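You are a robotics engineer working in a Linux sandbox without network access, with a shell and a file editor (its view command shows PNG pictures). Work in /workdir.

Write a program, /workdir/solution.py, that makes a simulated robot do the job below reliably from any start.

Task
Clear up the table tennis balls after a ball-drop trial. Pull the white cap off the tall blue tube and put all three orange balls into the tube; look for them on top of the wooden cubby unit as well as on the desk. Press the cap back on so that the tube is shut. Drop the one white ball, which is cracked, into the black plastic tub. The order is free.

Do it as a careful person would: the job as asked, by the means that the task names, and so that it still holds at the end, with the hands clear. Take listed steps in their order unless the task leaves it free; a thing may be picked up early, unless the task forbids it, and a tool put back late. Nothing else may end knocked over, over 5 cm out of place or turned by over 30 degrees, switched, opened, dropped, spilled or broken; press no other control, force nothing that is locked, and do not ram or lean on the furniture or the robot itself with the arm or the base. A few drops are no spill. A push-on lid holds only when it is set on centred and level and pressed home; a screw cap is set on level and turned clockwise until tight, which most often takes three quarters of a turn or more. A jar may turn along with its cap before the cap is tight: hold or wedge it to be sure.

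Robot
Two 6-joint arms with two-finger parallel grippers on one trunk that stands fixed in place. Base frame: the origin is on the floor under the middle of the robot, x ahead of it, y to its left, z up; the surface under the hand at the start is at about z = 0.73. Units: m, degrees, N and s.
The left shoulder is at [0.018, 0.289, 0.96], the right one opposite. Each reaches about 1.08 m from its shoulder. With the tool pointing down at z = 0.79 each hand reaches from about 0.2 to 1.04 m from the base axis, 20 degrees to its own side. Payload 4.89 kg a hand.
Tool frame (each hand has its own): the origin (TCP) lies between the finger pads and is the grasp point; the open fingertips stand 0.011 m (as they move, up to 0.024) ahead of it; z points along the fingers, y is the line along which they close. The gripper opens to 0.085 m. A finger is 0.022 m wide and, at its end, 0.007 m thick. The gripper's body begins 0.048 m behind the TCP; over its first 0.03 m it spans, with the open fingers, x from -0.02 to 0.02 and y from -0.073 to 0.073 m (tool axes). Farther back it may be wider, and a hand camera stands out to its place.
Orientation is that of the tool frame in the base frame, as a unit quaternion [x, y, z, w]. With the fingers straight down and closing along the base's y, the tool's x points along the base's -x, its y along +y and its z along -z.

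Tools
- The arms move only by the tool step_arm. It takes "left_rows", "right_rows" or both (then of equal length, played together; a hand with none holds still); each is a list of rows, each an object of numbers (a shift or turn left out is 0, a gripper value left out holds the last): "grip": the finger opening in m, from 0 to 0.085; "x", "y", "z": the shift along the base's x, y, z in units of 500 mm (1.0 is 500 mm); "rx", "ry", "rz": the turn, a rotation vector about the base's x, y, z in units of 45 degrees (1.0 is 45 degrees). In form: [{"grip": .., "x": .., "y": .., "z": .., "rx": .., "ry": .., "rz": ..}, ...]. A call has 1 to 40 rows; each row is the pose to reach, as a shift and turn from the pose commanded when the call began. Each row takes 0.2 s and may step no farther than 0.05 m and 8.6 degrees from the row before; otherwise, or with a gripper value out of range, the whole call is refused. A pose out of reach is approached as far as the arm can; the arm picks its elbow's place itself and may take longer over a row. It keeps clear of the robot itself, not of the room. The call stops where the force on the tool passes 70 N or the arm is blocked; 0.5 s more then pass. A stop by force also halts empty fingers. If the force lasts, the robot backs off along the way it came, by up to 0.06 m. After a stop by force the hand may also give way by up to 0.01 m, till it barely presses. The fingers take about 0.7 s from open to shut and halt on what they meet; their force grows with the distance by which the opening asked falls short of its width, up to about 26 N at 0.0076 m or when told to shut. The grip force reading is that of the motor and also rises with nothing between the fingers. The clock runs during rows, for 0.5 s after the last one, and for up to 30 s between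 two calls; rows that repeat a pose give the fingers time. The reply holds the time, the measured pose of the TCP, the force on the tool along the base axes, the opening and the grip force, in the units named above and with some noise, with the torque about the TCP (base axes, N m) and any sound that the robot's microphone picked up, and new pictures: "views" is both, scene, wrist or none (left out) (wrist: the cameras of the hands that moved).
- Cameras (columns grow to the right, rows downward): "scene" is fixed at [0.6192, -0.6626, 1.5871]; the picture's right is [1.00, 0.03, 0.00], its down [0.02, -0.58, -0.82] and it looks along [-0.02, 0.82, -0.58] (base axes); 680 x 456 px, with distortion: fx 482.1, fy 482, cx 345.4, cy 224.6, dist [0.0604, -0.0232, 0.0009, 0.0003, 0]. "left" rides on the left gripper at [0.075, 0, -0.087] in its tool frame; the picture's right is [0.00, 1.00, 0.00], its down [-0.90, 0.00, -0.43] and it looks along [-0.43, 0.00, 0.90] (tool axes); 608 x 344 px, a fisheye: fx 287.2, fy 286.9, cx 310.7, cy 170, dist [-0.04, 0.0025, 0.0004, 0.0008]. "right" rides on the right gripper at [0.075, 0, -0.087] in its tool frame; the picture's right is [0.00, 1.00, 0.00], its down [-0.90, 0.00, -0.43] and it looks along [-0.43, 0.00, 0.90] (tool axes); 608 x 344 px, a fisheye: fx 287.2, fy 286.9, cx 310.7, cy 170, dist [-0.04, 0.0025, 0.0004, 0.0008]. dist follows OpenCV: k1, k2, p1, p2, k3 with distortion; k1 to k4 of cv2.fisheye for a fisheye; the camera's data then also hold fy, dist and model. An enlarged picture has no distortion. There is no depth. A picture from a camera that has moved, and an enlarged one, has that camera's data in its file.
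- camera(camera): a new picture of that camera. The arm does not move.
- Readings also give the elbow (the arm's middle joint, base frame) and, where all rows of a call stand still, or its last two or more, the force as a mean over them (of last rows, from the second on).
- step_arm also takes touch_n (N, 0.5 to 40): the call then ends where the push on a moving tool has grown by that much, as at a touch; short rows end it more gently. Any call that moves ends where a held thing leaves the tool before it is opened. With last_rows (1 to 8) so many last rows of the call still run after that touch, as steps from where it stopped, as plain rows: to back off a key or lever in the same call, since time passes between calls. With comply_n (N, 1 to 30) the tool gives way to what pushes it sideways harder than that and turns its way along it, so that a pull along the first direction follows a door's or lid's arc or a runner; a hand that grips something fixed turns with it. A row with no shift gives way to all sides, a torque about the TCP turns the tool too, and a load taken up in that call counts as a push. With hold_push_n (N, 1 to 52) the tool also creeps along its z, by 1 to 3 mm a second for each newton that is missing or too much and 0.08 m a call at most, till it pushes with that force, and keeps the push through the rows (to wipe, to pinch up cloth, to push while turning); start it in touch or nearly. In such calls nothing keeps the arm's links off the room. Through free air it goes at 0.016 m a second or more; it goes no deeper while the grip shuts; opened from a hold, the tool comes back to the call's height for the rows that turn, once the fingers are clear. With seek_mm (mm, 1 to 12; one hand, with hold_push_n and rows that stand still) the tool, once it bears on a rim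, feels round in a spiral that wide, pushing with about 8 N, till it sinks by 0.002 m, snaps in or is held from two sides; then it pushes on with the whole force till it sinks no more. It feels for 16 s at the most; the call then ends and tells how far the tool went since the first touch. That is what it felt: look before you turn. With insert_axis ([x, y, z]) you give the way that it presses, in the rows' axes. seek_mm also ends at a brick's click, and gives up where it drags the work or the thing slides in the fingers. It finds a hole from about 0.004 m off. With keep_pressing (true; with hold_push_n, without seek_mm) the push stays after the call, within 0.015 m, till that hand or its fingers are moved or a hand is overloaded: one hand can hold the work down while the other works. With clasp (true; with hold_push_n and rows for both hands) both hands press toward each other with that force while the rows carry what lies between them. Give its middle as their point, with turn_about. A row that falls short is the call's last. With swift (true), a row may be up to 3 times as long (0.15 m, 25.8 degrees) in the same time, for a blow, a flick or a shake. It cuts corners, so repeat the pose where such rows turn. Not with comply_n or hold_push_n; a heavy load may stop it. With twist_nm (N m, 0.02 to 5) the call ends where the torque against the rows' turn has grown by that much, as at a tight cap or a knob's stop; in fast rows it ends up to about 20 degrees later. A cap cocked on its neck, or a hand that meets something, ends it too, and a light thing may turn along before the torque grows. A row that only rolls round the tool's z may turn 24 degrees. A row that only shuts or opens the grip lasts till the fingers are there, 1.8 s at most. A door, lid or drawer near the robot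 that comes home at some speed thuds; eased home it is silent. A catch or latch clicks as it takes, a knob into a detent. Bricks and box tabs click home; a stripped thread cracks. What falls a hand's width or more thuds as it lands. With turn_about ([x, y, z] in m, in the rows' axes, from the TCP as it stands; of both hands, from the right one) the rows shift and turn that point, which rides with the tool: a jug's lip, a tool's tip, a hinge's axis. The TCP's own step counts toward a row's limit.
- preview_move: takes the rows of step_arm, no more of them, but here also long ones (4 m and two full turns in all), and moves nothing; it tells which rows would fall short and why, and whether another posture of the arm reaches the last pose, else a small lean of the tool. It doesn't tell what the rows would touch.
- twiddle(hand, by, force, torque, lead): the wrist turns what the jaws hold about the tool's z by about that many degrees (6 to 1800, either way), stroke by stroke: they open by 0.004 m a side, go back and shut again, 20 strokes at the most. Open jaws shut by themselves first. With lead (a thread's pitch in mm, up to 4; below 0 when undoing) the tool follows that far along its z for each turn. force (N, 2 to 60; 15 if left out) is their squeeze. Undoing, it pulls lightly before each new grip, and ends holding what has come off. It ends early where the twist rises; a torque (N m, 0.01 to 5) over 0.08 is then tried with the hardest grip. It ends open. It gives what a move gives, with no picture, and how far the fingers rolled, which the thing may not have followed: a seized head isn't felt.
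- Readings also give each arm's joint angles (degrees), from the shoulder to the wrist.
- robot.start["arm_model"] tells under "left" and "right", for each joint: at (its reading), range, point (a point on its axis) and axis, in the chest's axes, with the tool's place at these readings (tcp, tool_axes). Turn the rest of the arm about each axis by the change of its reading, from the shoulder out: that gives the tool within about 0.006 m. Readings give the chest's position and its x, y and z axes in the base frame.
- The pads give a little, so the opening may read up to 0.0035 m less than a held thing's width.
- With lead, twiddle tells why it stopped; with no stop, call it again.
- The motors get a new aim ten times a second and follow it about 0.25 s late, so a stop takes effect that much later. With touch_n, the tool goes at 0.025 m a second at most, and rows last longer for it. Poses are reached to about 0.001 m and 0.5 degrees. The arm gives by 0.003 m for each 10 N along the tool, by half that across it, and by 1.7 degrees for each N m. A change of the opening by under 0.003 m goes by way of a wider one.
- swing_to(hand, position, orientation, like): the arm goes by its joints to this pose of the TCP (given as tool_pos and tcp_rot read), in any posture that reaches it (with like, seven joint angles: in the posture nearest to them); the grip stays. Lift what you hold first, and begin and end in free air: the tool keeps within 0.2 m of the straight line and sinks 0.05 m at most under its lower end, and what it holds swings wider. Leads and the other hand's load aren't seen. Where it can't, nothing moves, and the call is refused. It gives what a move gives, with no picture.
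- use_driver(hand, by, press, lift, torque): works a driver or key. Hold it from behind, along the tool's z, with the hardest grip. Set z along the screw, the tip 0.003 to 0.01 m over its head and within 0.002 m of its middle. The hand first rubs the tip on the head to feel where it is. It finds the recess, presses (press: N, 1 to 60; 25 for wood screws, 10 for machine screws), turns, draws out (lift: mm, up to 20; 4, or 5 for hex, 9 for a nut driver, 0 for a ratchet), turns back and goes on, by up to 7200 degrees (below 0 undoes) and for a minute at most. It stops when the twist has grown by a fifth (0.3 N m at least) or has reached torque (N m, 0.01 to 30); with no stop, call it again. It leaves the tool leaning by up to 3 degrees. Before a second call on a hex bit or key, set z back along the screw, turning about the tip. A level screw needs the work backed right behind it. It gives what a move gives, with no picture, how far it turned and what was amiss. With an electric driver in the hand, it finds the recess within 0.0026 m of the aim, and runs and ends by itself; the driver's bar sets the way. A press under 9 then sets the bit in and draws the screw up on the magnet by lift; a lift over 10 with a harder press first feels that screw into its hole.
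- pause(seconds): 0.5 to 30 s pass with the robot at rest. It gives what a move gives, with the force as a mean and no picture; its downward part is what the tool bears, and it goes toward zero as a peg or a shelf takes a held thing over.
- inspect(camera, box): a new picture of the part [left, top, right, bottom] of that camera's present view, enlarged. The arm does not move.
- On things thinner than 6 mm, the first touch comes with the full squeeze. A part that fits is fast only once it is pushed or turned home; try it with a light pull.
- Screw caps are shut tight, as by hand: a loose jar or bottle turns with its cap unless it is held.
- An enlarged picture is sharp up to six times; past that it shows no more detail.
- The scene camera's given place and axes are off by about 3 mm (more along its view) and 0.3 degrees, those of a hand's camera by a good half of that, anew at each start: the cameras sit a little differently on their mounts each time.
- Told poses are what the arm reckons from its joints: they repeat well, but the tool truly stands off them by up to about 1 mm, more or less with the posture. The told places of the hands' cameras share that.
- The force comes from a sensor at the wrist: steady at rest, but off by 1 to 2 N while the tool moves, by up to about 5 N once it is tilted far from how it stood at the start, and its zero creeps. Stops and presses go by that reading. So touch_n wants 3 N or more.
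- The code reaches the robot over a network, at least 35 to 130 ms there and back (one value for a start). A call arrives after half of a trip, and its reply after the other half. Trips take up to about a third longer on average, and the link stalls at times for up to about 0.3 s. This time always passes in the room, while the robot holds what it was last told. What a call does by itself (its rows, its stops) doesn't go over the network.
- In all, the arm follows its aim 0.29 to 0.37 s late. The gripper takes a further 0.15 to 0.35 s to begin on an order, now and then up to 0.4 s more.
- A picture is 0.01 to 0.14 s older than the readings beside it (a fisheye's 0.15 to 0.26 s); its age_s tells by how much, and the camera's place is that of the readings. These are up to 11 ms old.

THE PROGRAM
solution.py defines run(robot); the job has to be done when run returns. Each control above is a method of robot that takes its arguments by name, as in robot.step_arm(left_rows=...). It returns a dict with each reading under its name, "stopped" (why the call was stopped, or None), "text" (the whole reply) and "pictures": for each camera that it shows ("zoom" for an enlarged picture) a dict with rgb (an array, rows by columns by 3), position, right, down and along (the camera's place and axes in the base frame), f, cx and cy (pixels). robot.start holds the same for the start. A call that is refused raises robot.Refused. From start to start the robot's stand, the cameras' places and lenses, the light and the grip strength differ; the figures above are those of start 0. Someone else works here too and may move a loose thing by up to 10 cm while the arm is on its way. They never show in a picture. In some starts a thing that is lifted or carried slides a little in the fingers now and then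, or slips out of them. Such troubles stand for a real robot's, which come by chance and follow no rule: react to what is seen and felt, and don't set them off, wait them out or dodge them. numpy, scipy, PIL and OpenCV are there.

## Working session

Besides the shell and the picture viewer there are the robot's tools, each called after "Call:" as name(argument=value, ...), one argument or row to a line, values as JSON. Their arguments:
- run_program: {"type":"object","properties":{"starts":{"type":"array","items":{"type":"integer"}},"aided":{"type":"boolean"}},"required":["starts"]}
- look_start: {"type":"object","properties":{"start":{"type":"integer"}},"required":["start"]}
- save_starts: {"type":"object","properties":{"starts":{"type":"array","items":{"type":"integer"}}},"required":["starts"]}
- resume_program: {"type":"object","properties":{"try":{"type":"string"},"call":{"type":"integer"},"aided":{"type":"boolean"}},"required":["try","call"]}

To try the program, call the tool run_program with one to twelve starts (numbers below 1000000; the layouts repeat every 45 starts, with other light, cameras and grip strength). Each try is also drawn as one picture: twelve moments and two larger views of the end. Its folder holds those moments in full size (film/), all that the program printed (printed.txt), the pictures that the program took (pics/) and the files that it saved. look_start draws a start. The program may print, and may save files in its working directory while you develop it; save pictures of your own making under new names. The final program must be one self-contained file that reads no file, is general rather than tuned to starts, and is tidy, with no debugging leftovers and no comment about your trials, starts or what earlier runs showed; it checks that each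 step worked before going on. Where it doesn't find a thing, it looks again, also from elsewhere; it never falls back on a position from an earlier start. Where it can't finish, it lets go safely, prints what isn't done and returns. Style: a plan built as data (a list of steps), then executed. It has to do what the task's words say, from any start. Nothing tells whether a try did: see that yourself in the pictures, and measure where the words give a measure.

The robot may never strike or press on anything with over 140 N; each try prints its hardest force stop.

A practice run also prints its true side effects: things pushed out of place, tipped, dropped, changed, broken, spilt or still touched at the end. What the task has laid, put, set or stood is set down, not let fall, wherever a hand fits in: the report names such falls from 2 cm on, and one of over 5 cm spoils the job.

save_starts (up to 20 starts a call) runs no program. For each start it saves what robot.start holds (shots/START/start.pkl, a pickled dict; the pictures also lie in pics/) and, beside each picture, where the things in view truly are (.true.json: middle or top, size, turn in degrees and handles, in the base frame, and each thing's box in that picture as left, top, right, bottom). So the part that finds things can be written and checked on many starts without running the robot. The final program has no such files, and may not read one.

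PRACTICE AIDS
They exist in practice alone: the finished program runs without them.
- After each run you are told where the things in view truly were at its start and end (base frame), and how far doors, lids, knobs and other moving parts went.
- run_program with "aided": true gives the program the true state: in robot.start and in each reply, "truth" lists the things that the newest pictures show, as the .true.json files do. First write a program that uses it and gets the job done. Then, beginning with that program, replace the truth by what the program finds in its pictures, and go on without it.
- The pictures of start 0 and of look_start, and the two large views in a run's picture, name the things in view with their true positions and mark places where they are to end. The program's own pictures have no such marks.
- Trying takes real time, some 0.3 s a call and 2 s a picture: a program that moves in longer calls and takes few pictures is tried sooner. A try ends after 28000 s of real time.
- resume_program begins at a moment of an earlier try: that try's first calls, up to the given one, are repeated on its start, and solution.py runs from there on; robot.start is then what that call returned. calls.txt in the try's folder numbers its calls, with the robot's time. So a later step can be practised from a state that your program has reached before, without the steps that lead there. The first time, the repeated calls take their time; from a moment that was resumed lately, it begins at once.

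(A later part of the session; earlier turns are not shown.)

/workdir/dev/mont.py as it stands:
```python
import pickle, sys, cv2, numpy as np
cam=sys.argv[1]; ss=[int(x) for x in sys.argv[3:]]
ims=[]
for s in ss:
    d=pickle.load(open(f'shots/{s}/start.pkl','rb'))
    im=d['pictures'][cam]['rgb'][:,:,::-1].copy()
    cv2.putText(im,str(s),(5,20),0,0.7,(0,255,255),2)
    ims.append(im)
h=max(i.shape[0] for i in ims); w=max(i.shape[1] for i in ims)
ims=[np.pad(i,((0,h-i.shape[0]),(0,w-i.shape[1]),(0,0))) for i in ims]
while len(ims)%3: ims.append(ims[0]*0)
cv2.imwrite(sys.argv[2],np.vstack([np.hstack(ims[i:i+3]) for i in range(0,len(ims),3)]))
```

View /workdir/dev/m1.png

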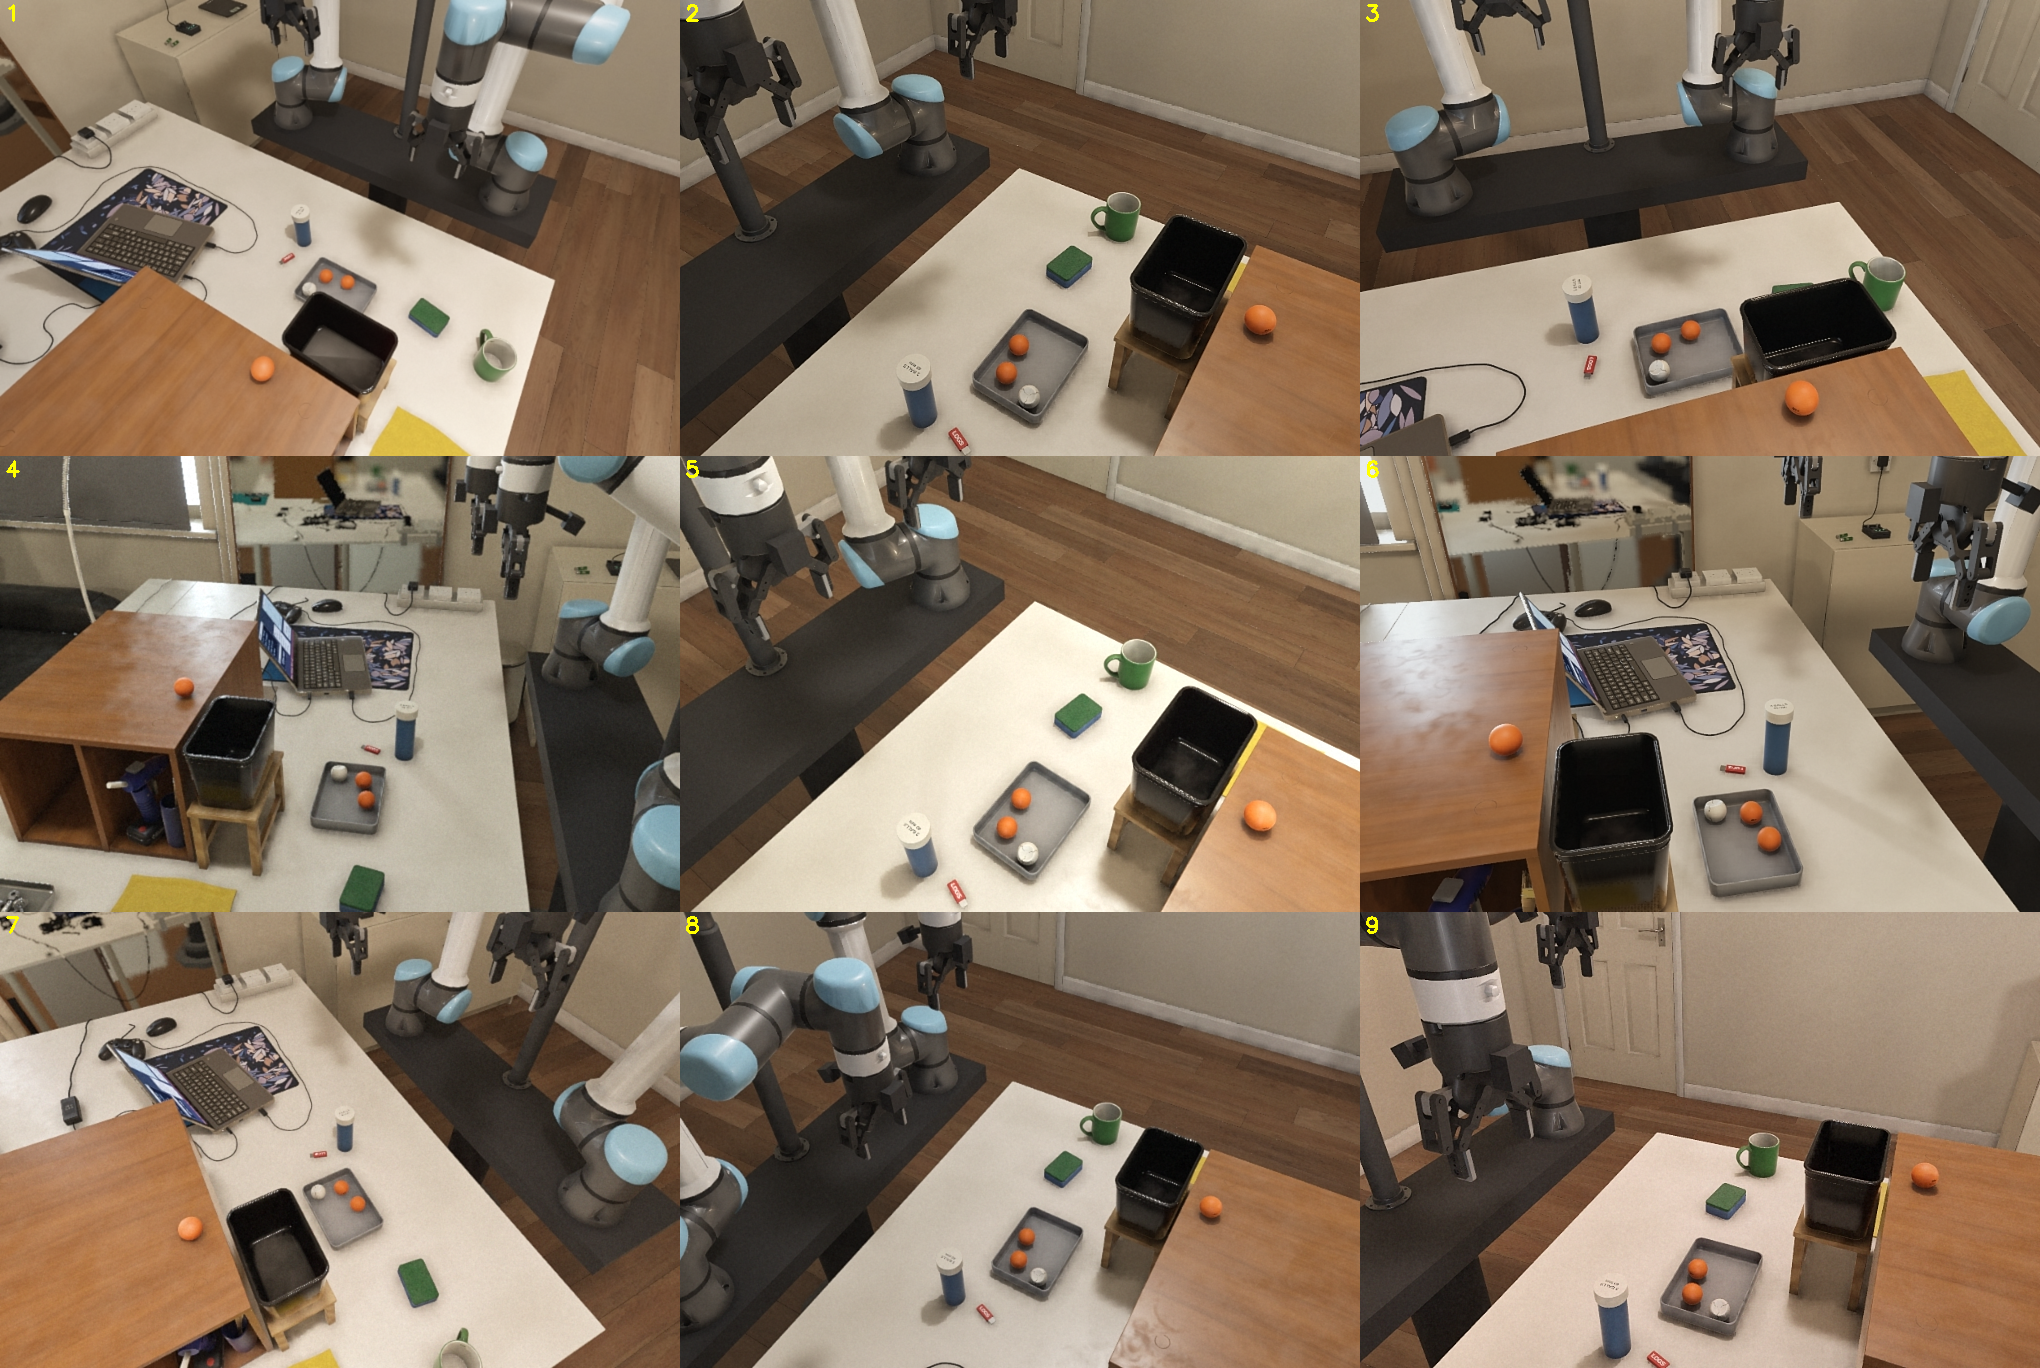

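```bash
cd /workdir; cat > dev/kin.py <<'E'
import pickle, numpy as np
from scipy.spatial.transform import Rotation as R
from scipy.optimize import least_squares
d=pickle.load(open('/workdir/shots/0/start.pkl','rb'))
def fk(hand,q,pts=False):
    m=d['arm_model'][hand]; Rm=np.eye(3); t=np.array(d['chest position'],float); P=[]
    for i in range(7):
        ax=np.array(m['axis'][i]); p=np.array(m['point'][i])
        P.append(Rm@p+t)
        if not ax.any(): continue
        Ri=R.from_rotvec(ax/np.linalg.norm(ax)*np.radians(q[i]-m['at'][i])).as_matrix()
        t=t+Rm@(p-Ri@p); Rm=Rm@Ri
    pos=Rm@np.array(m['tcp'])+t; rot=Rm@np.array(m['tool_axes']).T
    return (pos,rot,np.array(P)) if pts else (pos,rot)
def frame(heading,tilt,cam_far=False):
    """tool z tilted from straight down toward heading; camera on near side unless cam_far"""
    r=R.from_euler('z',heading,degrees=True)*R.from_euler('y',-tilt,degrees=True)*R.from_quat([0,1,0,0])
    if cam_far: r=r*R.from_euler('z',180,degrees=True)
    return r.as_matrix()
def iks(hand,pos,rot,n=40):
    m=d['arm_model'][hand]; idx=[0,1,3,4,5,6]; rng=np.array(m['range'])[idx]; out=[]
    rs=np.random.RandomState(0)
    def full(x): q=np.zeros(7); q[idx]=x; return q
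    def res(x):
        p,r=fk(hand,full(x)); return np.r_[p-pos,0.3*R.from_matrix(r@rot.T).as_rotvec()]
    for k in range(n):
        s=least_squares(res,rs.uniform(rng[:,0],rng[:,1]),bounds=(rng[:,0],rng[:,1]),max_nfev=60)
        if np.linalg.norm(s.fun)<1e-3 and not any(np.abs(full(s.x)-o).max()<2 for o in out): out.append(full(s.x))
    return out
if __name__=='__main__':
    np.set_printoptions(precision=3,suppress=True,linewidth=150)
    for tube in ([0.55,-0.12],[0.5,-0.07]):
      for hd in (30,60,90):
        for tilt in (90,70):
            for q in iks('right',np.array(tube+[0.80]),frame(hd,tilt,True),25):
                P=fk('right',q,True)[2]
                if abs(q[0])<90: print(tube,hd,tilt,q.round(0),'elbow',P[3],'w1',P[4],'w2',P[5])
E
python3 dev/kin.py
```

```text
[0.55, -0.12] 30 90 [  9.  39.   0. 136.  85. -69.  -0.] elbow [ 0.323 -0.372  1.29 ] w1 [ 0.36  -0.367  0.9  ] w2 [ 0.34  -0.241  0.9  ]
[0.55, -0.12] 30 70 [ 10.  28.   0. 128.  45. -71.  -7.] elbow [ 0.255 -0.379  1.335] w1 [ 0.41  -0.353  0.976] w2 [ 0.389 -0.228  0.976]
[0.55, -0.12] 30 70 [ 10.  60.   0. 132. 261.  71. 173.] elbow [ 0.422 -0.351  1.172] w1 [ 0.339 -0.365  0.79 ] w2 [ 0.317 -0.24   0.79 ]
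[0.55, -0.12] 60 90 [ -7.  40.   0. 128.  78. -23.  -0.] elbow [ 0.334 -0.446  1.284] w1 [ 0.414 -0.456  0.9  ] w2 [ 0.429 -0.33   0.9  ]
[0.55, -0.12] 60 70 [ -5.  36.   0. 116.  22. -32. -36.] elbow [ 0.308 -0.434  1.305] w1 [ 0.49  -0.449  0.959] w2 [ 0.501 -0.323  0.959]
[0.55, -0.12] 60 70 [ -5.  56.   0. 131. 237.  32. 144.] elbow [ 0.413 -0.443  1.195] w1 [ 0.361 -0.438  0.807] w2 [ 0.371 -0.312  0.807]
[0.55, -0.12] 90 90 [ -9.  46.   0. 108.  65.   9.   0.] elbow [ 0.364 -0.461  1.254] w1 [ 0.53  -0.488  0.9  ] w2 [ 0.55  -0.362  0.9  ]
[0.55, -0.12] 90 70 [ -7.  39.   0. 124. 144.  21.  69.] elbow [ 0.326 -0.447  1.29 ] w1 [ 0.44  -0.461  0.916] w2 [ 0.456 -0.335  0.916]
[0.55, -0.12] 90 70 [  -7.   59.    0.   89.  -51.  -21. -111.] elbow [ 0.421 -0.459  1.182] w1 [ 0.627 -0.486  0.85 ] w2 [ 0.644 -0.36   0.85 ]
[0.5, -0.07] 30 90 [ 20.  39.   0. 137.  86. -80.  -0.] elbow [ 0.307 -0.32   1.291] w1 [ 0.335 -0.31   0.9  ] w2 [ 0.29  -0.191  0.9  ]
[0.5, -0.07] 30 70 [ 21.  27.   0. 130.  47. -81.  -3.] elbow [ 0.239 -0.344  1.338] w1 [ 0.381 -0.29   0.977] w2 [ 0.335 -0.172  0.977]
[0.5, -0.07] 60 90 [  1.  39.   0. 133.  82. -31.  -0.] elbow [ 0.329 -0.408  1.288] w1 [ 0.381 -0.407  0.9  ] w2 [ 0.379 -0.28   0.9  ]
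[0.5, -0.07] 60 70 [  3.  32.   0. 123.  31. -38. -28.] elbow [ 0.283 -0.4    1.321] w1 [ 0.449 -0.391  0.966] w2 [ 0.442 -0.264  0.966]
[0.5, -0.07] 60 70 [  3.  58.   0. 134. 249.  38. 152.] elbow [ 0.421 -0.392  1.183] w1 [ 0.338 -0.397  0.8  ] w2 [ 0.331 -0.27   0.799]
[0.5, -0.07] 90 90 [ -3.  44.   0. 116.  69.   3.   0.] elbow [ 0.354 -0.431  1.267] w1 [ 0.492 -0.439  0.9  ] w2 [ 0.5   -0.312  0.9  ]
[0.5, -0.07] 90 70 [ -2.  41.   0. 130. 168.  20.  86.] elbow [ 0.342 -0.42   1.278] w1 [ 0.397 -0.422  0.89 ] w2 [ 0.4   -0.295  0.89 ]
[0.5, -0.07] 90 70 [ -2.  53.   0.  97. -34. -20. -94.] elbow [ 0.4   -0.422  1.215] w1 [ 0.596 -0.427  0.875] w2 [ 0.6   -0.3    0.875]
```

```bash
cd /workdir; python3 dev/mont.py left dev/m2.png 1 2 3 4 5 6; python3 dev/mont.py right dev/m3.png 1 2 3 4 5 6; python3 -c "
import cv2,numpy as np
cv2.imwrite('dev/m2.png',np.vstack([cv2.imread('dev/m2.png'),cv2.imread('dev/m3.png')]))"
```

```text
(no output)
```

View /workdir/dev/m2.png

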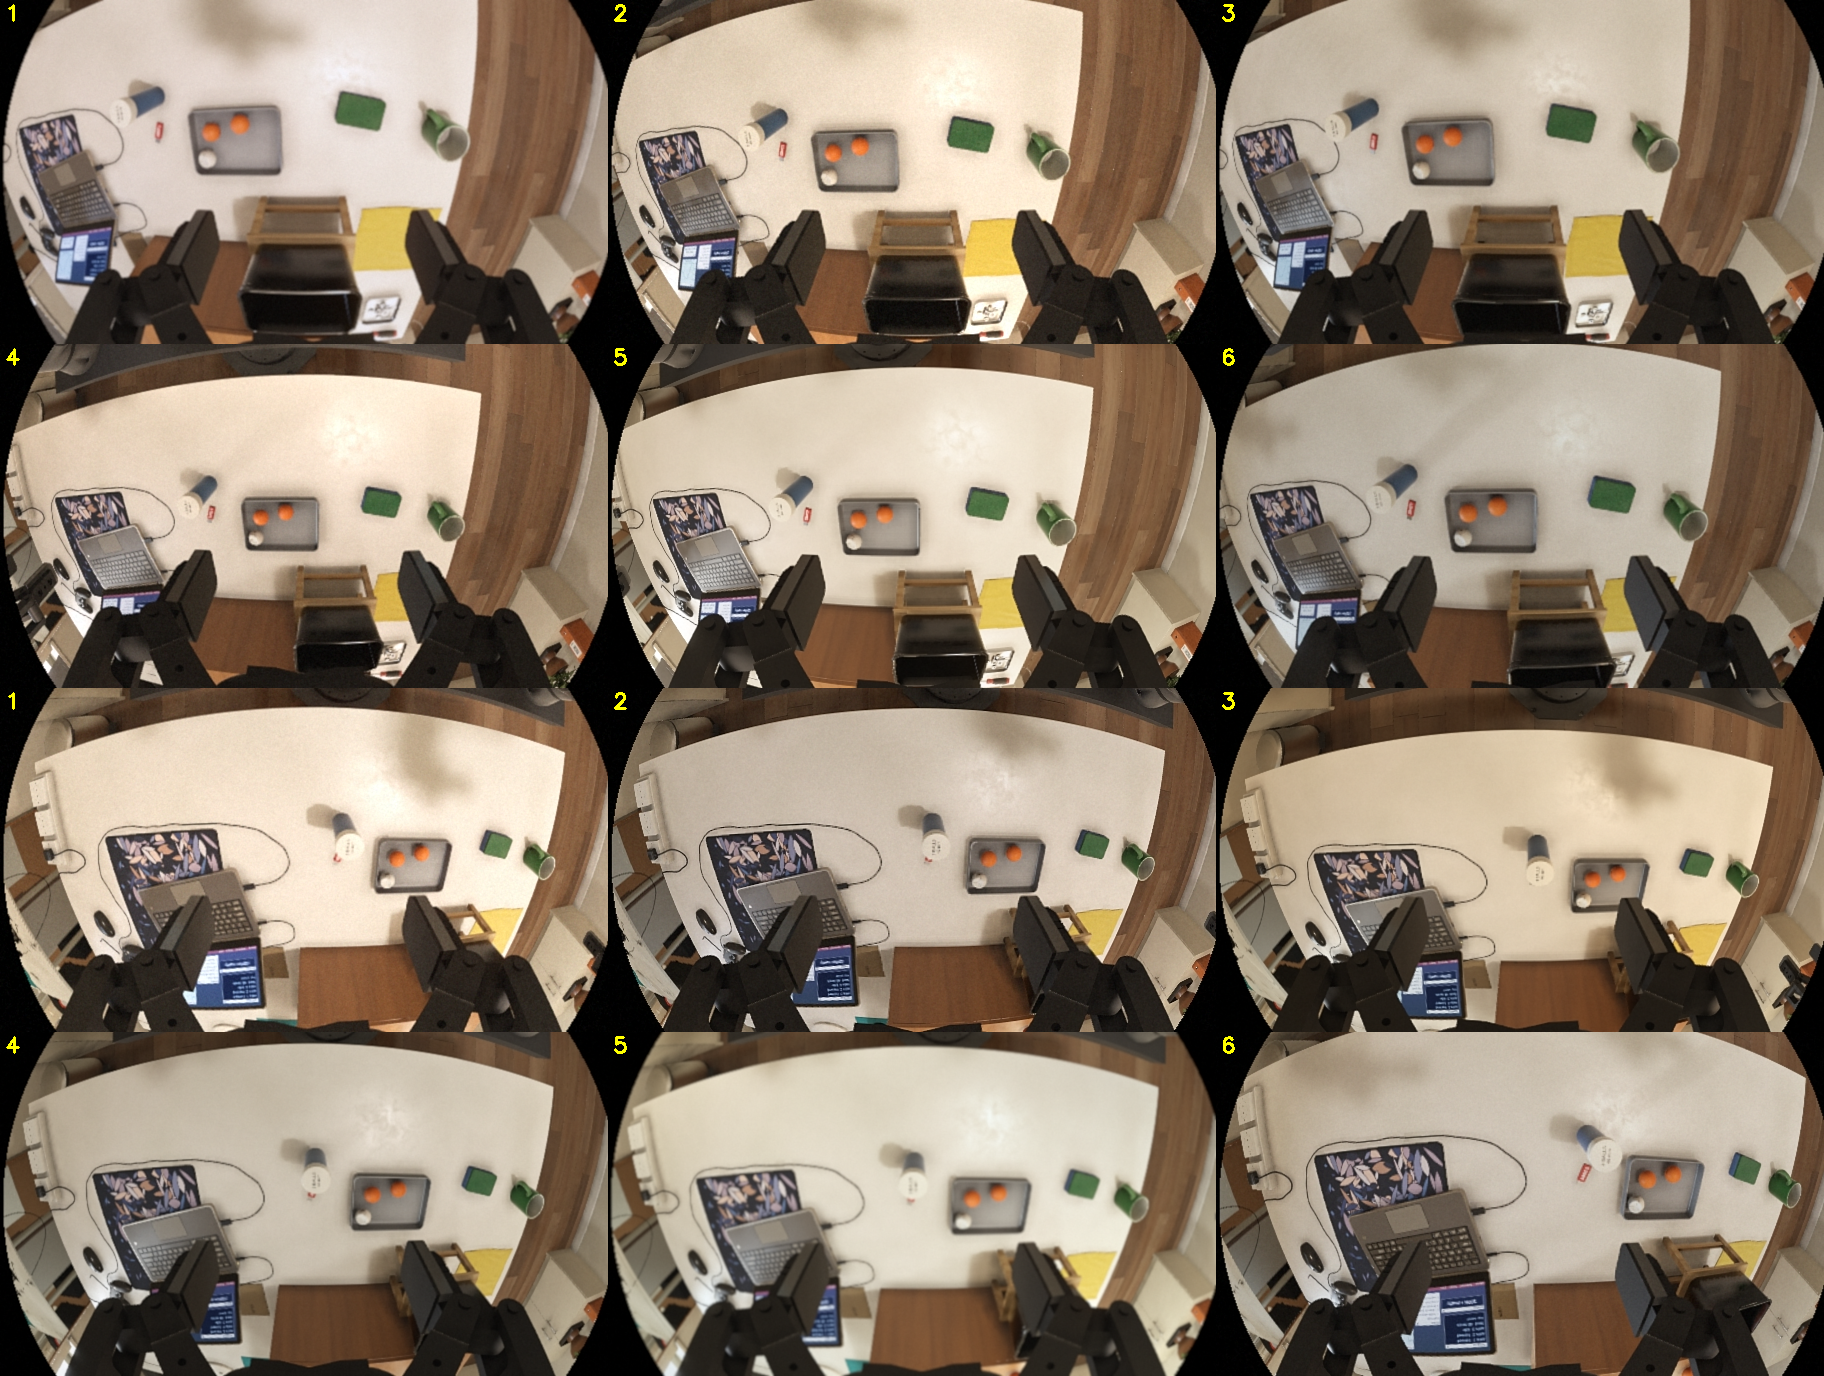

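```bash
cd /workdir; cat > dev/lib.py <<'E'
import pickle, numpy as np, cv2
from scipy.spatial.transform import Rotation as Rot
np.set_printoptions(precision=4,suppress=True,linewidth=160)
def frame(heading,tilt=0,cam_far=False):
    r=Rot.from_euler('z',heading,degrees=True)*Rot.from_euler('y',-tilt,degrees=True)*Rot.from_quat([0,1,0,0])
    return r*Rot.from_euler('z',180,degrees=True) if cam_far else r
class Bot:
    def __init__(s,robot):
        s.r=robot; s.last=dict(robot.start); s.n=0; s.truth=robot.start.get('truth')
    def take(s,rep,tag=''):
        s.last.update({k:v for k,v in rep.items() if k!='pictures'})
        if rep.get('truth'): s.truth=rep['truth']
        if rep.get('pictures'):
            s.n+=1; pickle.dump(rep,open(f'rep_{s.n:03d}_{tag}.pkl','wb'))
        return rep
    def pose(s,h): return np.array(s.last[h+'_tool_pos']),Rot.from_quat(s.last[h+'_tcp_rot'])
    def say(s,h,tag):
        l=s.last; print(tag,h,'t',l['clock'],'p',l[h+'_tool_pos'],'F',l[h+'_contact_force'],'M',l[h+'_moment'],'open',l[h+'_opening'],l[h+'_gripper_force'],'q',l[h+'_joint angles'],'stop',l['stopped'], '|'.join(x for x in l['text'].split('\n') if not x.startswith(('left_','right_','chest','clock'))))
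    def move(s,h,pos=None,rot=None,grip=None,step=0.04,turn=8,tag='',**kw):
        p,r=s.pose(h); d=np.zeros(3) if pos is None else np.array(pos)-p
        w=np.zeros(3) if rot is None else (rot*r.inv()).as_rotvec(degrees=True)
        n=max(1,int(np.ceil(max(np.linalg.norm(d)/step,np.linalg.norm(w)/turn))))
        rows=[]
        for i in range(1,n+1):
            row=dict(zip(('x','y','z','rx','ry','rz'),map(float,np.r_[d/0.5,w/45]*i/n)))
            if grip is not None: row['grip']=grip
            rows.append(row)
        rep=s.take(s.r.step_arm(**{h+'_rows':rows},**kw),tag); s.say(h,tag); return rep
    def grip(s,h,g,tag='grip'):
        rep=s.take(s.r.step_arm(**{h+'_rows':[{'grip':g}]})); s.say(h,tag); return rep
    def look(s,cam,tag=''):
        return s.take(s.r.camera(camera=cam),tag+'_'+cam)
    def thing(s,name):
        return [t for t in s.truth if t['name']==name]
E
cat > dev/e1.py <<'E'
def run(robot):
    b=Bot(robot); print(b.truth)
    T=b.truth
    tube=np.array(b.thing('ball tube')[0]['centre'])
    hd=np.degrees(np.arctan2(tube[1]+0.42,tube[0]-0.06))+8
    u=np.array([np.cos(np.radians(hd)),np.sin(np.radians(hd)),0])
    g=np.array([tube[0],tube[1],0.81]); fr=frame(hd,90,True)
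    try:
        b.take(robot.swing_to(hand='right',position=list(map(float,g-0.10*u+[0,0,0.17])),orientation=list(map(float,fr.as_quat())),like=[9,20,0,136,85,-69,0])); b.say('right','swing')
    except robot.Refused as e:
        print('refused',e); return
    b.look('right','high'); b.look('scene','high')
    b.move('right',g-0.09*u,fr,tag='pre'); b.look('right','pre')
    b.move('right',g-0.04*u,fr,step=0.015,tag='pre2'); b.look('right','pre2')
    b.move('right',g,fr,step=0.01,tag='at'); b.look('right','at')
    b.grip('right',0.040); b.look('right','held')
    lf=frame(hd-90+0)
    lf=frame(-45)
    b.move('left',[tube[0],tube[1],1.05],lf,tag='above'); b.look('left','above')
    b.move('left',[tube[0],tube[1],0.93],lf,tag='above2'); b.look('left','above2')
    b.move('left',[tube[0],tube[1],0.877],lf,step=0.01,tag='capat'); b.look('left','capat'); b.look('right','capat')
    b.grip('left',0.047); b.look('left','capheld'); b.look('right','capheld'); b.look('scene','capheld')
    for i in range(10):
        p,_=b.pose('left'); b.move('left',p+[0,0,0.002],tag='pull'); b.say('right','   ')
    b.look('left','pulled'); b.look('right','pulled'); print(b.truth)
    p,_=b.pose('left'); b.move('left',p+[0,0,0.06],tag='up'); b.look('left','up'); b.look('scene','up'); print(b.truth)
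E
cat dev/lib.py dev/e1.py > solution.py
```

```text
(no output)
```

Call:
run_program(
  starts=[0],
  aided=true,
)

```text
start 0: the program ran to its end; ended at 28 s after 37 calls; force stops 0; side effects: ball tube is still touched; ball tube cap is still touched; picture: runs/003_start0/film.png
truly, at the start (base frame, m): ball tube middle [0.55, -0.12, 0.797], turned -180.0 degrees; table tennis ball middle [0.992, 0.13, 1.046], turned 44.0 degrees; table tennis ball middle [0.62, 0.085, 0.754], turned -15.0 degrees; table tennis ball middle [0.635, 0.02, 0.754], turned 179.0 degrees; cracked ball middle [0.696, 0.003, 0.751], turned -83.0 degrees; plastic tub middle [0.867, 0.212, 0.956], turned -180.0 degrees
truly, at the end (base frame, m): ball tube middle [0.55, -0.119, 0.798], turned -180.0 degrees; table tennis ball middle [0.992, 0.13, 1.046], turned 44.0 degrees; table tennis ball middle [0.62, 0.085, 0.754], turned -15.0 degrees; table tennis ball middle [0.635, 0.02, 0.754], turned 179.0 degrees; cracked ball middle [0.696, 0.003, 0.751], turned -83.0 degrees; plastic tub middle [0.867, 0.212, 0.956], turned -180.0 degrees; ball tube cap middle [0.549, -0.12, 0.947], turned -180.0 degrees; usb stick middle [0.636, -0.125, 0.734], turned -110.0 degrees; ball tray middle [0.66, 0.07, 0.746], turned -180.0 degrees; gamepad plug middle [0.723, -0.361, 0.742], turned 13.0 degrees; round laptop jack middle [0.842, -0.336, 0.742], turned 13.0 degrees
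: [0.55, -0.12, 0.887], 'size': [0.056, 0.056, 0.022], 'yaw': -180.0, 'tilt': 0, 'foot_top_z': [0.876, 0.898]}, {'name': 'usb stick', 'centre': [0.636, -0.125, 0.734], 'size': [0.018, 0.008, 0.051], 'yaw': -110.0, 'tilt': 90, 'foot_top_z': [0.73, 0.738]}, {'name': 'ball tray', 'centre': [0.66, 0.07, 0.746], 'size': [0.15, 0.2, 0.032], 'yaw': -180.0, 'tilt': 0, 'foot_top_z': [0.73, 0.762]}, {'name': 'gamepad plug', 'centre': [0.723, -0.361, 0.742], 'size': [0.016, 0.008, 0.043], 'yaw': 13.0, 'tilt': 90, 'foot_top_z': [0.738, 0.746]}, {'name': 'round laptop jack', 'centre': [0.842, -0.336, 0.742], 'size': [0.01, 0.01, 0.035], 'yaw': 13.0, 'tilt': 90, 'foot_top_z': [0.737, 0.747]}]
up left t 27.6 p [0.5501, -0.1198, 0.9572] F [0.2, -0.1, -0.5] M [0.01, 0.02, -0.01] open 0.056 20.4 q [37.2, 34.5, 0.0, 72.0, 106.5, 90.0, -7.9] stop None left joints allow a turn about the tool's z of: [160.0, -180.0]
[{'name': 'ball tube', 'centre': [0.55, -0.119, 0.798], 'size': [0.049, 0.049, 0.135], 'yaw': -180.0, 'tilt': 0, 'foot_top_z': [0.73, 0.865]}, {'name': 'table tennis ball', 'centre': [0.992, 0.13, 1.046], 'size': [0.04, 0.04, 0.04], 'yaw': 44.0, 'tilt': 0, 'foot_top_z': [1.026, 1.066]}, {'name': 'table tennis ball', 'centre': [0.62, 0.085, 0.754], 'size': [0.04, 0.04, 0.04], 'yaw': -15.0, 'tilt': 0, 'foot_top_z': [0.734, 0.774]}, {'name': 'table tennis ball', 'centre': [0.635, 0.02, 0.754], 'size': [0.04, 0.04, 0.04], 'yaw': 179.0, 'tilt': 0, 'foot_top_z': [0.734, 0.774]}, {'name': 'cracked ball', 'centre': [0.696, 0.003, 0.751], 'size': [0.04, 0.04, 0.034], 'yaw': -83.0, 'tilt': 24, 'foot_top_z': [0.726, 0.775]}, {'name': 'plastic tub', 'centre': [0.867, 0.212, 0.956], 'size': [0.136, 0.204, 0.136], 'yaw': -180.0, 'tilt': 0, 'foot_top_z': [0.888, 1.024]}, {'name': 'ball tube cap',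 'centre': [0.549, -0.12, 0.947], 'size': [0.056, 0.056, 0.022], 'yaw': -180.0, 'tilt': 0, 'foot_top_z': [0.936, 0.958]}, {'name': 'usb stick', 'centre': [0.636, -0.125, 0.734], 'size': [0.018, 0.008, 0.051], 'yaw': -110.0, 'tilt': 90, 'foot_top_z': [0.73, 0.738]}, {'name': 'ball tray', 'centre': [0.66, 0.07, 0.746], 'size': [0.15, 0.2, 0.032], 'yaw': -180.0, 'tilt': 0, 'foot_top_z': [0.73, 0.762]}, {'name': 'gamepad plug', 'centre': [0.723, -0.361, 0.742], 'size': [0.016, 0.008, 0.043], 'yaw': 13.0, 'tilt': 90, 'foot_top_z': [0.738, 0.746]}, {'name': 'round laptop jack', 'centre': [0.842, -0.336, 0.742], 'size': [0.01, 0.01, 0.035], 'yaw': 13.0, 'tilt': 90, 'foot_top_z': [0.737, 0.747]}]
```

```bash
cd /workdir; ls runs/003_start0 runs/003_start0/pics; grep -v '^\[{' runs/003_start0/printed.txt | cut -c1-260; cat runs/003_start0/calls.txt | head -10
```

```text
runs/003_start0:
calls.txt
film
film.png
pics
printed.txt
rep_001_high_right.pkl
rep_002_high_scene.pkl
rep_003_pre_right.pkl
rep_004_pre2_right.pkl
rep_005_at_right.pkl
rep_006_held_right.pkl
rep_007_above_left.pkl
rep_008_above2_left.pkl
rep_009_capat_left.pkl
rep_010_capat_right.pkl
rep_011_capheld_left.pkl
rep_012_capheld_right.pkl
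rep_013_capheld_scene.pkl
rep_014_pulled_left.pkl
rep_015_pulled_right.pkl
rep_016_up_left.pkl
rep_017_up_scene.pkl
solution.py

runs/003_start0/pics:
000_left.json
000_left.png
000_right.json
000_right.png
000_scene.json
000_scene.png
002_right.json
002_right.png
003_scene.json
003_scene.png
005_right.json
005_right.png
007_right.json
007_right.png
009_right.json
009_right.png
012_right.json
012_right.png
014_left.json
014_left.png
016_left.json
016_left.png
019_left.json
019_left.png
020_right.json
020_right.png
022_left.json
022_left.png
023_right.json
023_right.png
024_scene.json
024_scene.png
036_left.json
036_left.png
037_right.json
037_right.png
039_left.json
039_left.png
040_scene.json
040_scene.png
swing right t 3.3 p [0.4729, -0.1839, 0.9803] F [0.4, -0.4, 1.1] M [-0.21, 0.15, 0.07] open 0.0853 0.1 q [-13.9, -6.8, 0.0, 147.2, 50.4, -36.6, 0.0] stop None 
pre right t 5.1 p [0.4798, -0.177, 0.8101] F [0.9, -1.3, 1.4] M [-0.25, 0.18, 0.22] open 0.0853 0.0 q [-11.7, 37.1, 0.0, 149.7, 97.0, -38.8, 0.0] stop None right joints allow a turn about the tool's z of: [170.0, -170.0]
pre2 right t 6.6 p [0.5197, -0.1455, 0.8094] F [1.6, -1.6, 2.0] M [-0.32, 0.24, 0.32] open 0.0853 0.0 q [-2.6, 36.4, 0.0, 141.5, 87.7, -48.4, 0.0] stop None right joints allow a turn about the tool's z of: [170.0, -170.0]
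at right t 8.1 p [0.5501, -0.1195, 0.8104] F [0.5, -0.5, 0.8] M [-0.2, 0.11, 0.07] open 0.0853 0.0 q [2.2, 37.1, 0.0, 135.1, 82.1, -52.6, 0.1] stop None right joints allow a turn about the tool's z of: [170.0, -170.0]
grip right t 9.8 p [0.55, -0.1196, 0.8103] F [1.2, -1.0, 1.2] M [-0.25, 0.17, 0.19] open 0.048 25.9 q [2.2, 37.1, 0.0, 135.1, 82.1, -52.6, 0.1] stop None right joints allow a turn about the tool's z of: [170.0, -170.0]
above left t 12.9 p [0.5496, -0.1204, 1.0496] F [-0.1, 0.0, 0.2] M [0.0, -0.01, 0.01] open 0.0853 0.1 q [37.3, 32.1, 0.0, 62.0, 94.1, 90.1, -7.9] stop None left joints allow a turn about the tool's z of: [160.0, -180.0]
above2 left t 14.2 p [0.55, -0.1194, 0.9298] F [0.2, -0.1, 1.6] M [0.02, 0.02, 0.01] open 0.0853 0.1 q [37.2, 35.7, 0.0, 74.3, 110.0, 90.0, -7.9] stop None left joints allow a turn about the tool's z of: [160.0, -180.0]
capat left t 16.1 p [0.5499, -0.1202, 0.878] F [0.6, -0.7, 0.9] M [0.1, 0.09, 0.01] open 0.0853 0.1 q [37.2, 38.5, 0.0, 77.6, 116.3, 90.0, -7.8] stop None left joints allow a turn about the tool's z of: [160.0, -180.0]
grip left t 17.8 p [0.5501, -0.12, 0.8784] F [1.1, 0.1, 1.4] M [0.21, -0.08, 0.01] open 0.056 20.6 q [37.2, 38.5, 0.0, 77.6, 116.3, 90.2, -7.8] stop None left joints allow a turn about the tool's z of: [160.0, -180.0]
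pull left t 18.8 p [0.5505, -0.1199, 0.8786] F [1.6, 0.2, 0.5] M [0.13, 0.01, 0.01] open 0.056 21.2 q [37.2, 38.5, 0.0, 77.6, 116.2, 90.2, -7.8] stop None left joints allow a turn about the tool's z of: [160.0, -180.0]
    right t 18.8 p [0.5499, -0.1196, 0.8109] F [-0.8, -2.0, 1.3] M [-0.2, 0.14, 0.13] open 0.048 25.5 q [2.3, 37.0, 0.0, 135.2, 82.1, -52.7, 0.1] stop None left joints allow a turn about the tool's z of: [160.0, -180.0]
pull left t 19.7 p [0.5505, -0.1201, 0.8813] F [0.2, 0.1, 0.4] M [0.04, 0.0, -0.01] open 0.056 20.8 q [37.2, 38.3, 0.0, 77.4, 115.9, 90.0, -7.9] stop None left joints allow a turn about the tool's z of: [160.0, -180.0]|heard: pop
    right t 19.7 p [0.55, -0.1196, 0.8106] F [0.5, -1.5, 1.8] M [-0.28, 0.22, 0.17] open 0.048 25.2 q [2.3, 37.1, 0.0, 135.2, 82.1, -52.6, 0.1] stop None left joints allow a turn about the tool's z of: [160.0, -180.0]|heard: pop
pull left t 20.5 p [0.5504, -0.12, 0.8832] F [0.4, -0.8, 0.5] M [0.11, 0.05, -0.01] open 0.056 20.4 q [37.2, 38.2, 0.0, 77.3, 115.6, 90.0, -7.9] stop None left joints allow a turn about the tool's z of: [160.0, -180.0]
    right t 20.5 p [0.5501, -0.1195, 0.8105] F [0.7, -1.1, 1.5] M [-0.27, 0.19, 0.16] open 0.048 25.2 q [2.3, 37.1, 0.0, 135.1, 82.1, -52.7, 0.1] stop None left joints allow a turn about the tool's z of: [160.0, -180.0]
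pull left t 21.4 p [0.5504, -0.1201, 0.8851] F [-0.6, -0.3, -0.1] M [0.04, -0.1, 0.0] open 0.056 21.0 q [37.2, 38.1, 0.0, 77.2, 115.4, 90.0, -7.9] stop None left joints allow a turn about the tool's z of: [160.0, -180.0]
    right t 21.4 p [0.5501, -0.1195, 0.8106] F [1.2, -1.0, 2.0] M [-0.31, 0.25, 0.2] open 0.048 25.3 q [2.3, 37.1, 0.0, 135.1, 82.1, -52.7, 0.1] stop None left joints allow a turn about the tool's z of: [160.0, -180.0]
pull left t 22.2 p [0.5505, -0.12, 0.8872] F [-0.2, -0.4, 0.2] M [0.06, -0.03, -0.02] open 0.056 20.3 q [37.2, 38.0, 0.0, 77.1, 115.2, 90.0, -7.9] stop None left joints allow a turn about the tool's z of: [160.0, -180.0]
    right t 22.2 p [0.5501, -0.1195, 0.8105] F [0.5, -1.5, 1.8] M [-0.3, 0.22, 0.2] open 0.048 25.4 q [2.3, 37.1, 0.0, 135.1, 82.1, -52.7, 0.1] stop None left joints allow a turn about the tool's z of: [160.0, -180.0]
pull left t 23.1 p [0.5504, -0.12, 0.8894] F [-0.9, -0.6, 0.0] M [0.08, -0.12, 0.0] open 0.056 20.8 q [37.2, 37.8, 0.0, 77.0, 114.9, 90.0, -7.9] stop None left joints allow a turn about the tool's z of: [160.0, -180.0]
    right t 23.1 p [0.5501, -0.1195, 0.8105] F [1.2, -1.4, 1.7] M [-0.29, 0.21, 0.25] open 0.048 25.3 q [2.3, 37.1, 0.0, 135.1, 82.1, -52.7, 0.1] stop None left joints allow a turn about the tool's z of: [160.0, -180.0]
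pull left t 23.9 p [0.5506, -0.12, 0.8913] F [0.7, -0.9, -0.2] M [0.14, 0.09, 0.0] open 0.056 21.2 q [37.2, 37.7, 0.0, 76.8, 114.7, 90.0, -7.9] stop None left joints allow a turn about the tool's z of: [160.0, -180.0]
    right t 23.9 p [0.5501, -0.1195, 0.8106] F [1.3, -1.3, 2.3] M [-0.33, 0.26, 0.24] open 0.048 25.0 q [2.3, 37.1, 0.0, 135.1, 82.1, -52.7, 0.1] stop None left joints allow a turn about the tool's z of: [160.0, -180.0]
pull left t 24.8 p [0.5505, -0.12, 0.8935] F [-0.4, -0.3, -0.4] M [0.04, -0.06, -0.01] open 0.056 20.7 q [37.2, 37.6, 0.0, 76.7, 114.5, 90.0, -7.9] stop None left joints allow a turn about the tool's z of: [160.0, -180.0]
    right t 24.8 p [0.5501, -0.1195, 0.8105] F [0.9, -0.9, 1.9] M [-0.3, 0.23, 0.16] open 0.048 25.3 q [2.3, 37.1, 0.0, 135.1, 82.1, -52.7, 0.1] stop None left joints allow a turn about the tool's z of: [160.0, -180.0]
pull left t 25.6 p [0.5506, -0.1199, 0.8953] F [0.0, 0.0, -0.1] M [0.01, 0.0, -0.02] open 0.056 20.8 q [37.2, 37.5, 0.0, 76.6, 114.2, 90.0, -7.9] stop None left joints allow a turn about the tool's z of: [160.0, -180.0]
    right t 25.6 p [0.5501, -0.1195, 0.8106] F [1.0, -1.4, 2.0] M [-0.33, 0.24, 0.23] open 0.048 25.7 q [2.3, 37.1, 0.0, 135.1, 82.1, -52.7, 0.1] stop None left joints allow a turn about the tool's z of: [160.0, -180.0]
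pull left t 26.4 p [0.5507, -0.12, 0.8976] F [0.4, -1.1, -0.2] M [0.17, 0.05, -0.03] open 0.056 20.5 q [37.2, 37.4, 0.0, 76.4, 114.0, 90.0, -7.9] stop None left joints allow a turn about the tool's z of: [160.0, -180.0]
    right t 26.4 p [0.5501, -0.1195, 0.8105] F [1.0, -1.0, 1.9] M [-0.31, 0.23, 0.19] open 0.048 25.0 q [2.3, 37.1, 0.0, 135.1, 82.1, -52.7, 0.1] stop None left joints allow a turn about the tool's z of: [160.0, -180.0]
up left t 27.6 p [0.5501, -0.1198, 0.9572] F [0.2, -0.1, -0.5] M [0.01, 0.02, -0.01] open 0.056 20.4 q [37.2, 34.5, 0.0, 72.0, 106.5, 90.0, -7.9] stop None left joints allow a turn about the tool's z of: [160.0, -180.0]
1 3.3 s swing_to
2 3.4 s camera
3 3.4 s camera
4 5.1 s step_arm
5 5.1 s camera
6 6.6 s step_arm
7 6.6 s camera
8 8.1 s step_arm
9 8.1 s camera
10 9.8 s step_arm
```

View /workdir/runs/003_start0/film.png

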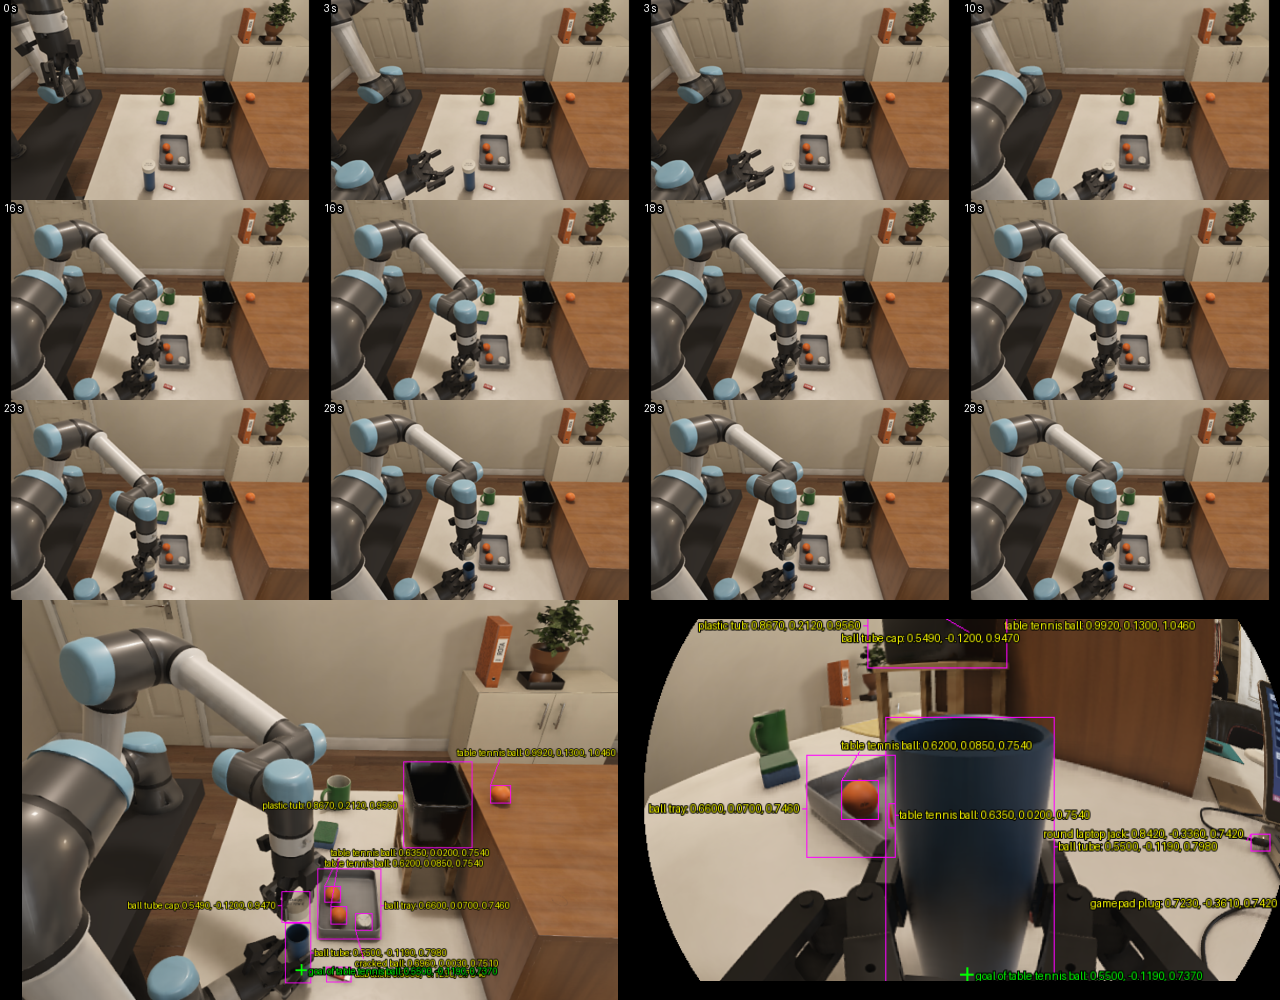

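```bash
cd /workdir; cat > dev/mr.py <<'E'
import pickle, sys, cv2, glob, os, numpy as np
out=sys.argv[1]; ims=[]
cols=int(os.environ.get('C',3)); sc=float(os.environ.get('S',1))
for f in sys.argv[2:]:
    if f.endswith('.pkl'):
        d=pickle.load(open(f,'rb')); L=[p['rgb'][:,:,::-1].copy() for p in d['pictures'].values()]
    else: L=[cv2.imread(f)]
    for im in L:
        im=cv2.resize(im,None,fx=sc,fy=sc,interpolation=cv2.INTER_AREA if sc<1 else cv2.INTER_CUBIC)
        cv2.putText(im,os.path.basename(f)[:-4],(5,20),0,0.5,(0,255,255),1); ims.append(im)
h=max(i.shape[0] for i in ims); w=max(i.shape[1] for i in ims)
ims=[np.pad(i,((0,h-i.shape[0]),(0,w-i.shape[1]),(0,0))) for i in ims]
while len(ims)%cols: ims.append(ims[0]*0)
cv2.imwrite(out,np.vstack([np.hstack(ims[i:i+cols]) for i in range(0,len(ims),cols)]))
E
python3 dev/mr.py dev/m1.png $(ls runs/003_start0/rep_*.pkl | grep -v scene | grep -v -e 005 -e 010)
```

```text
(no output)
```

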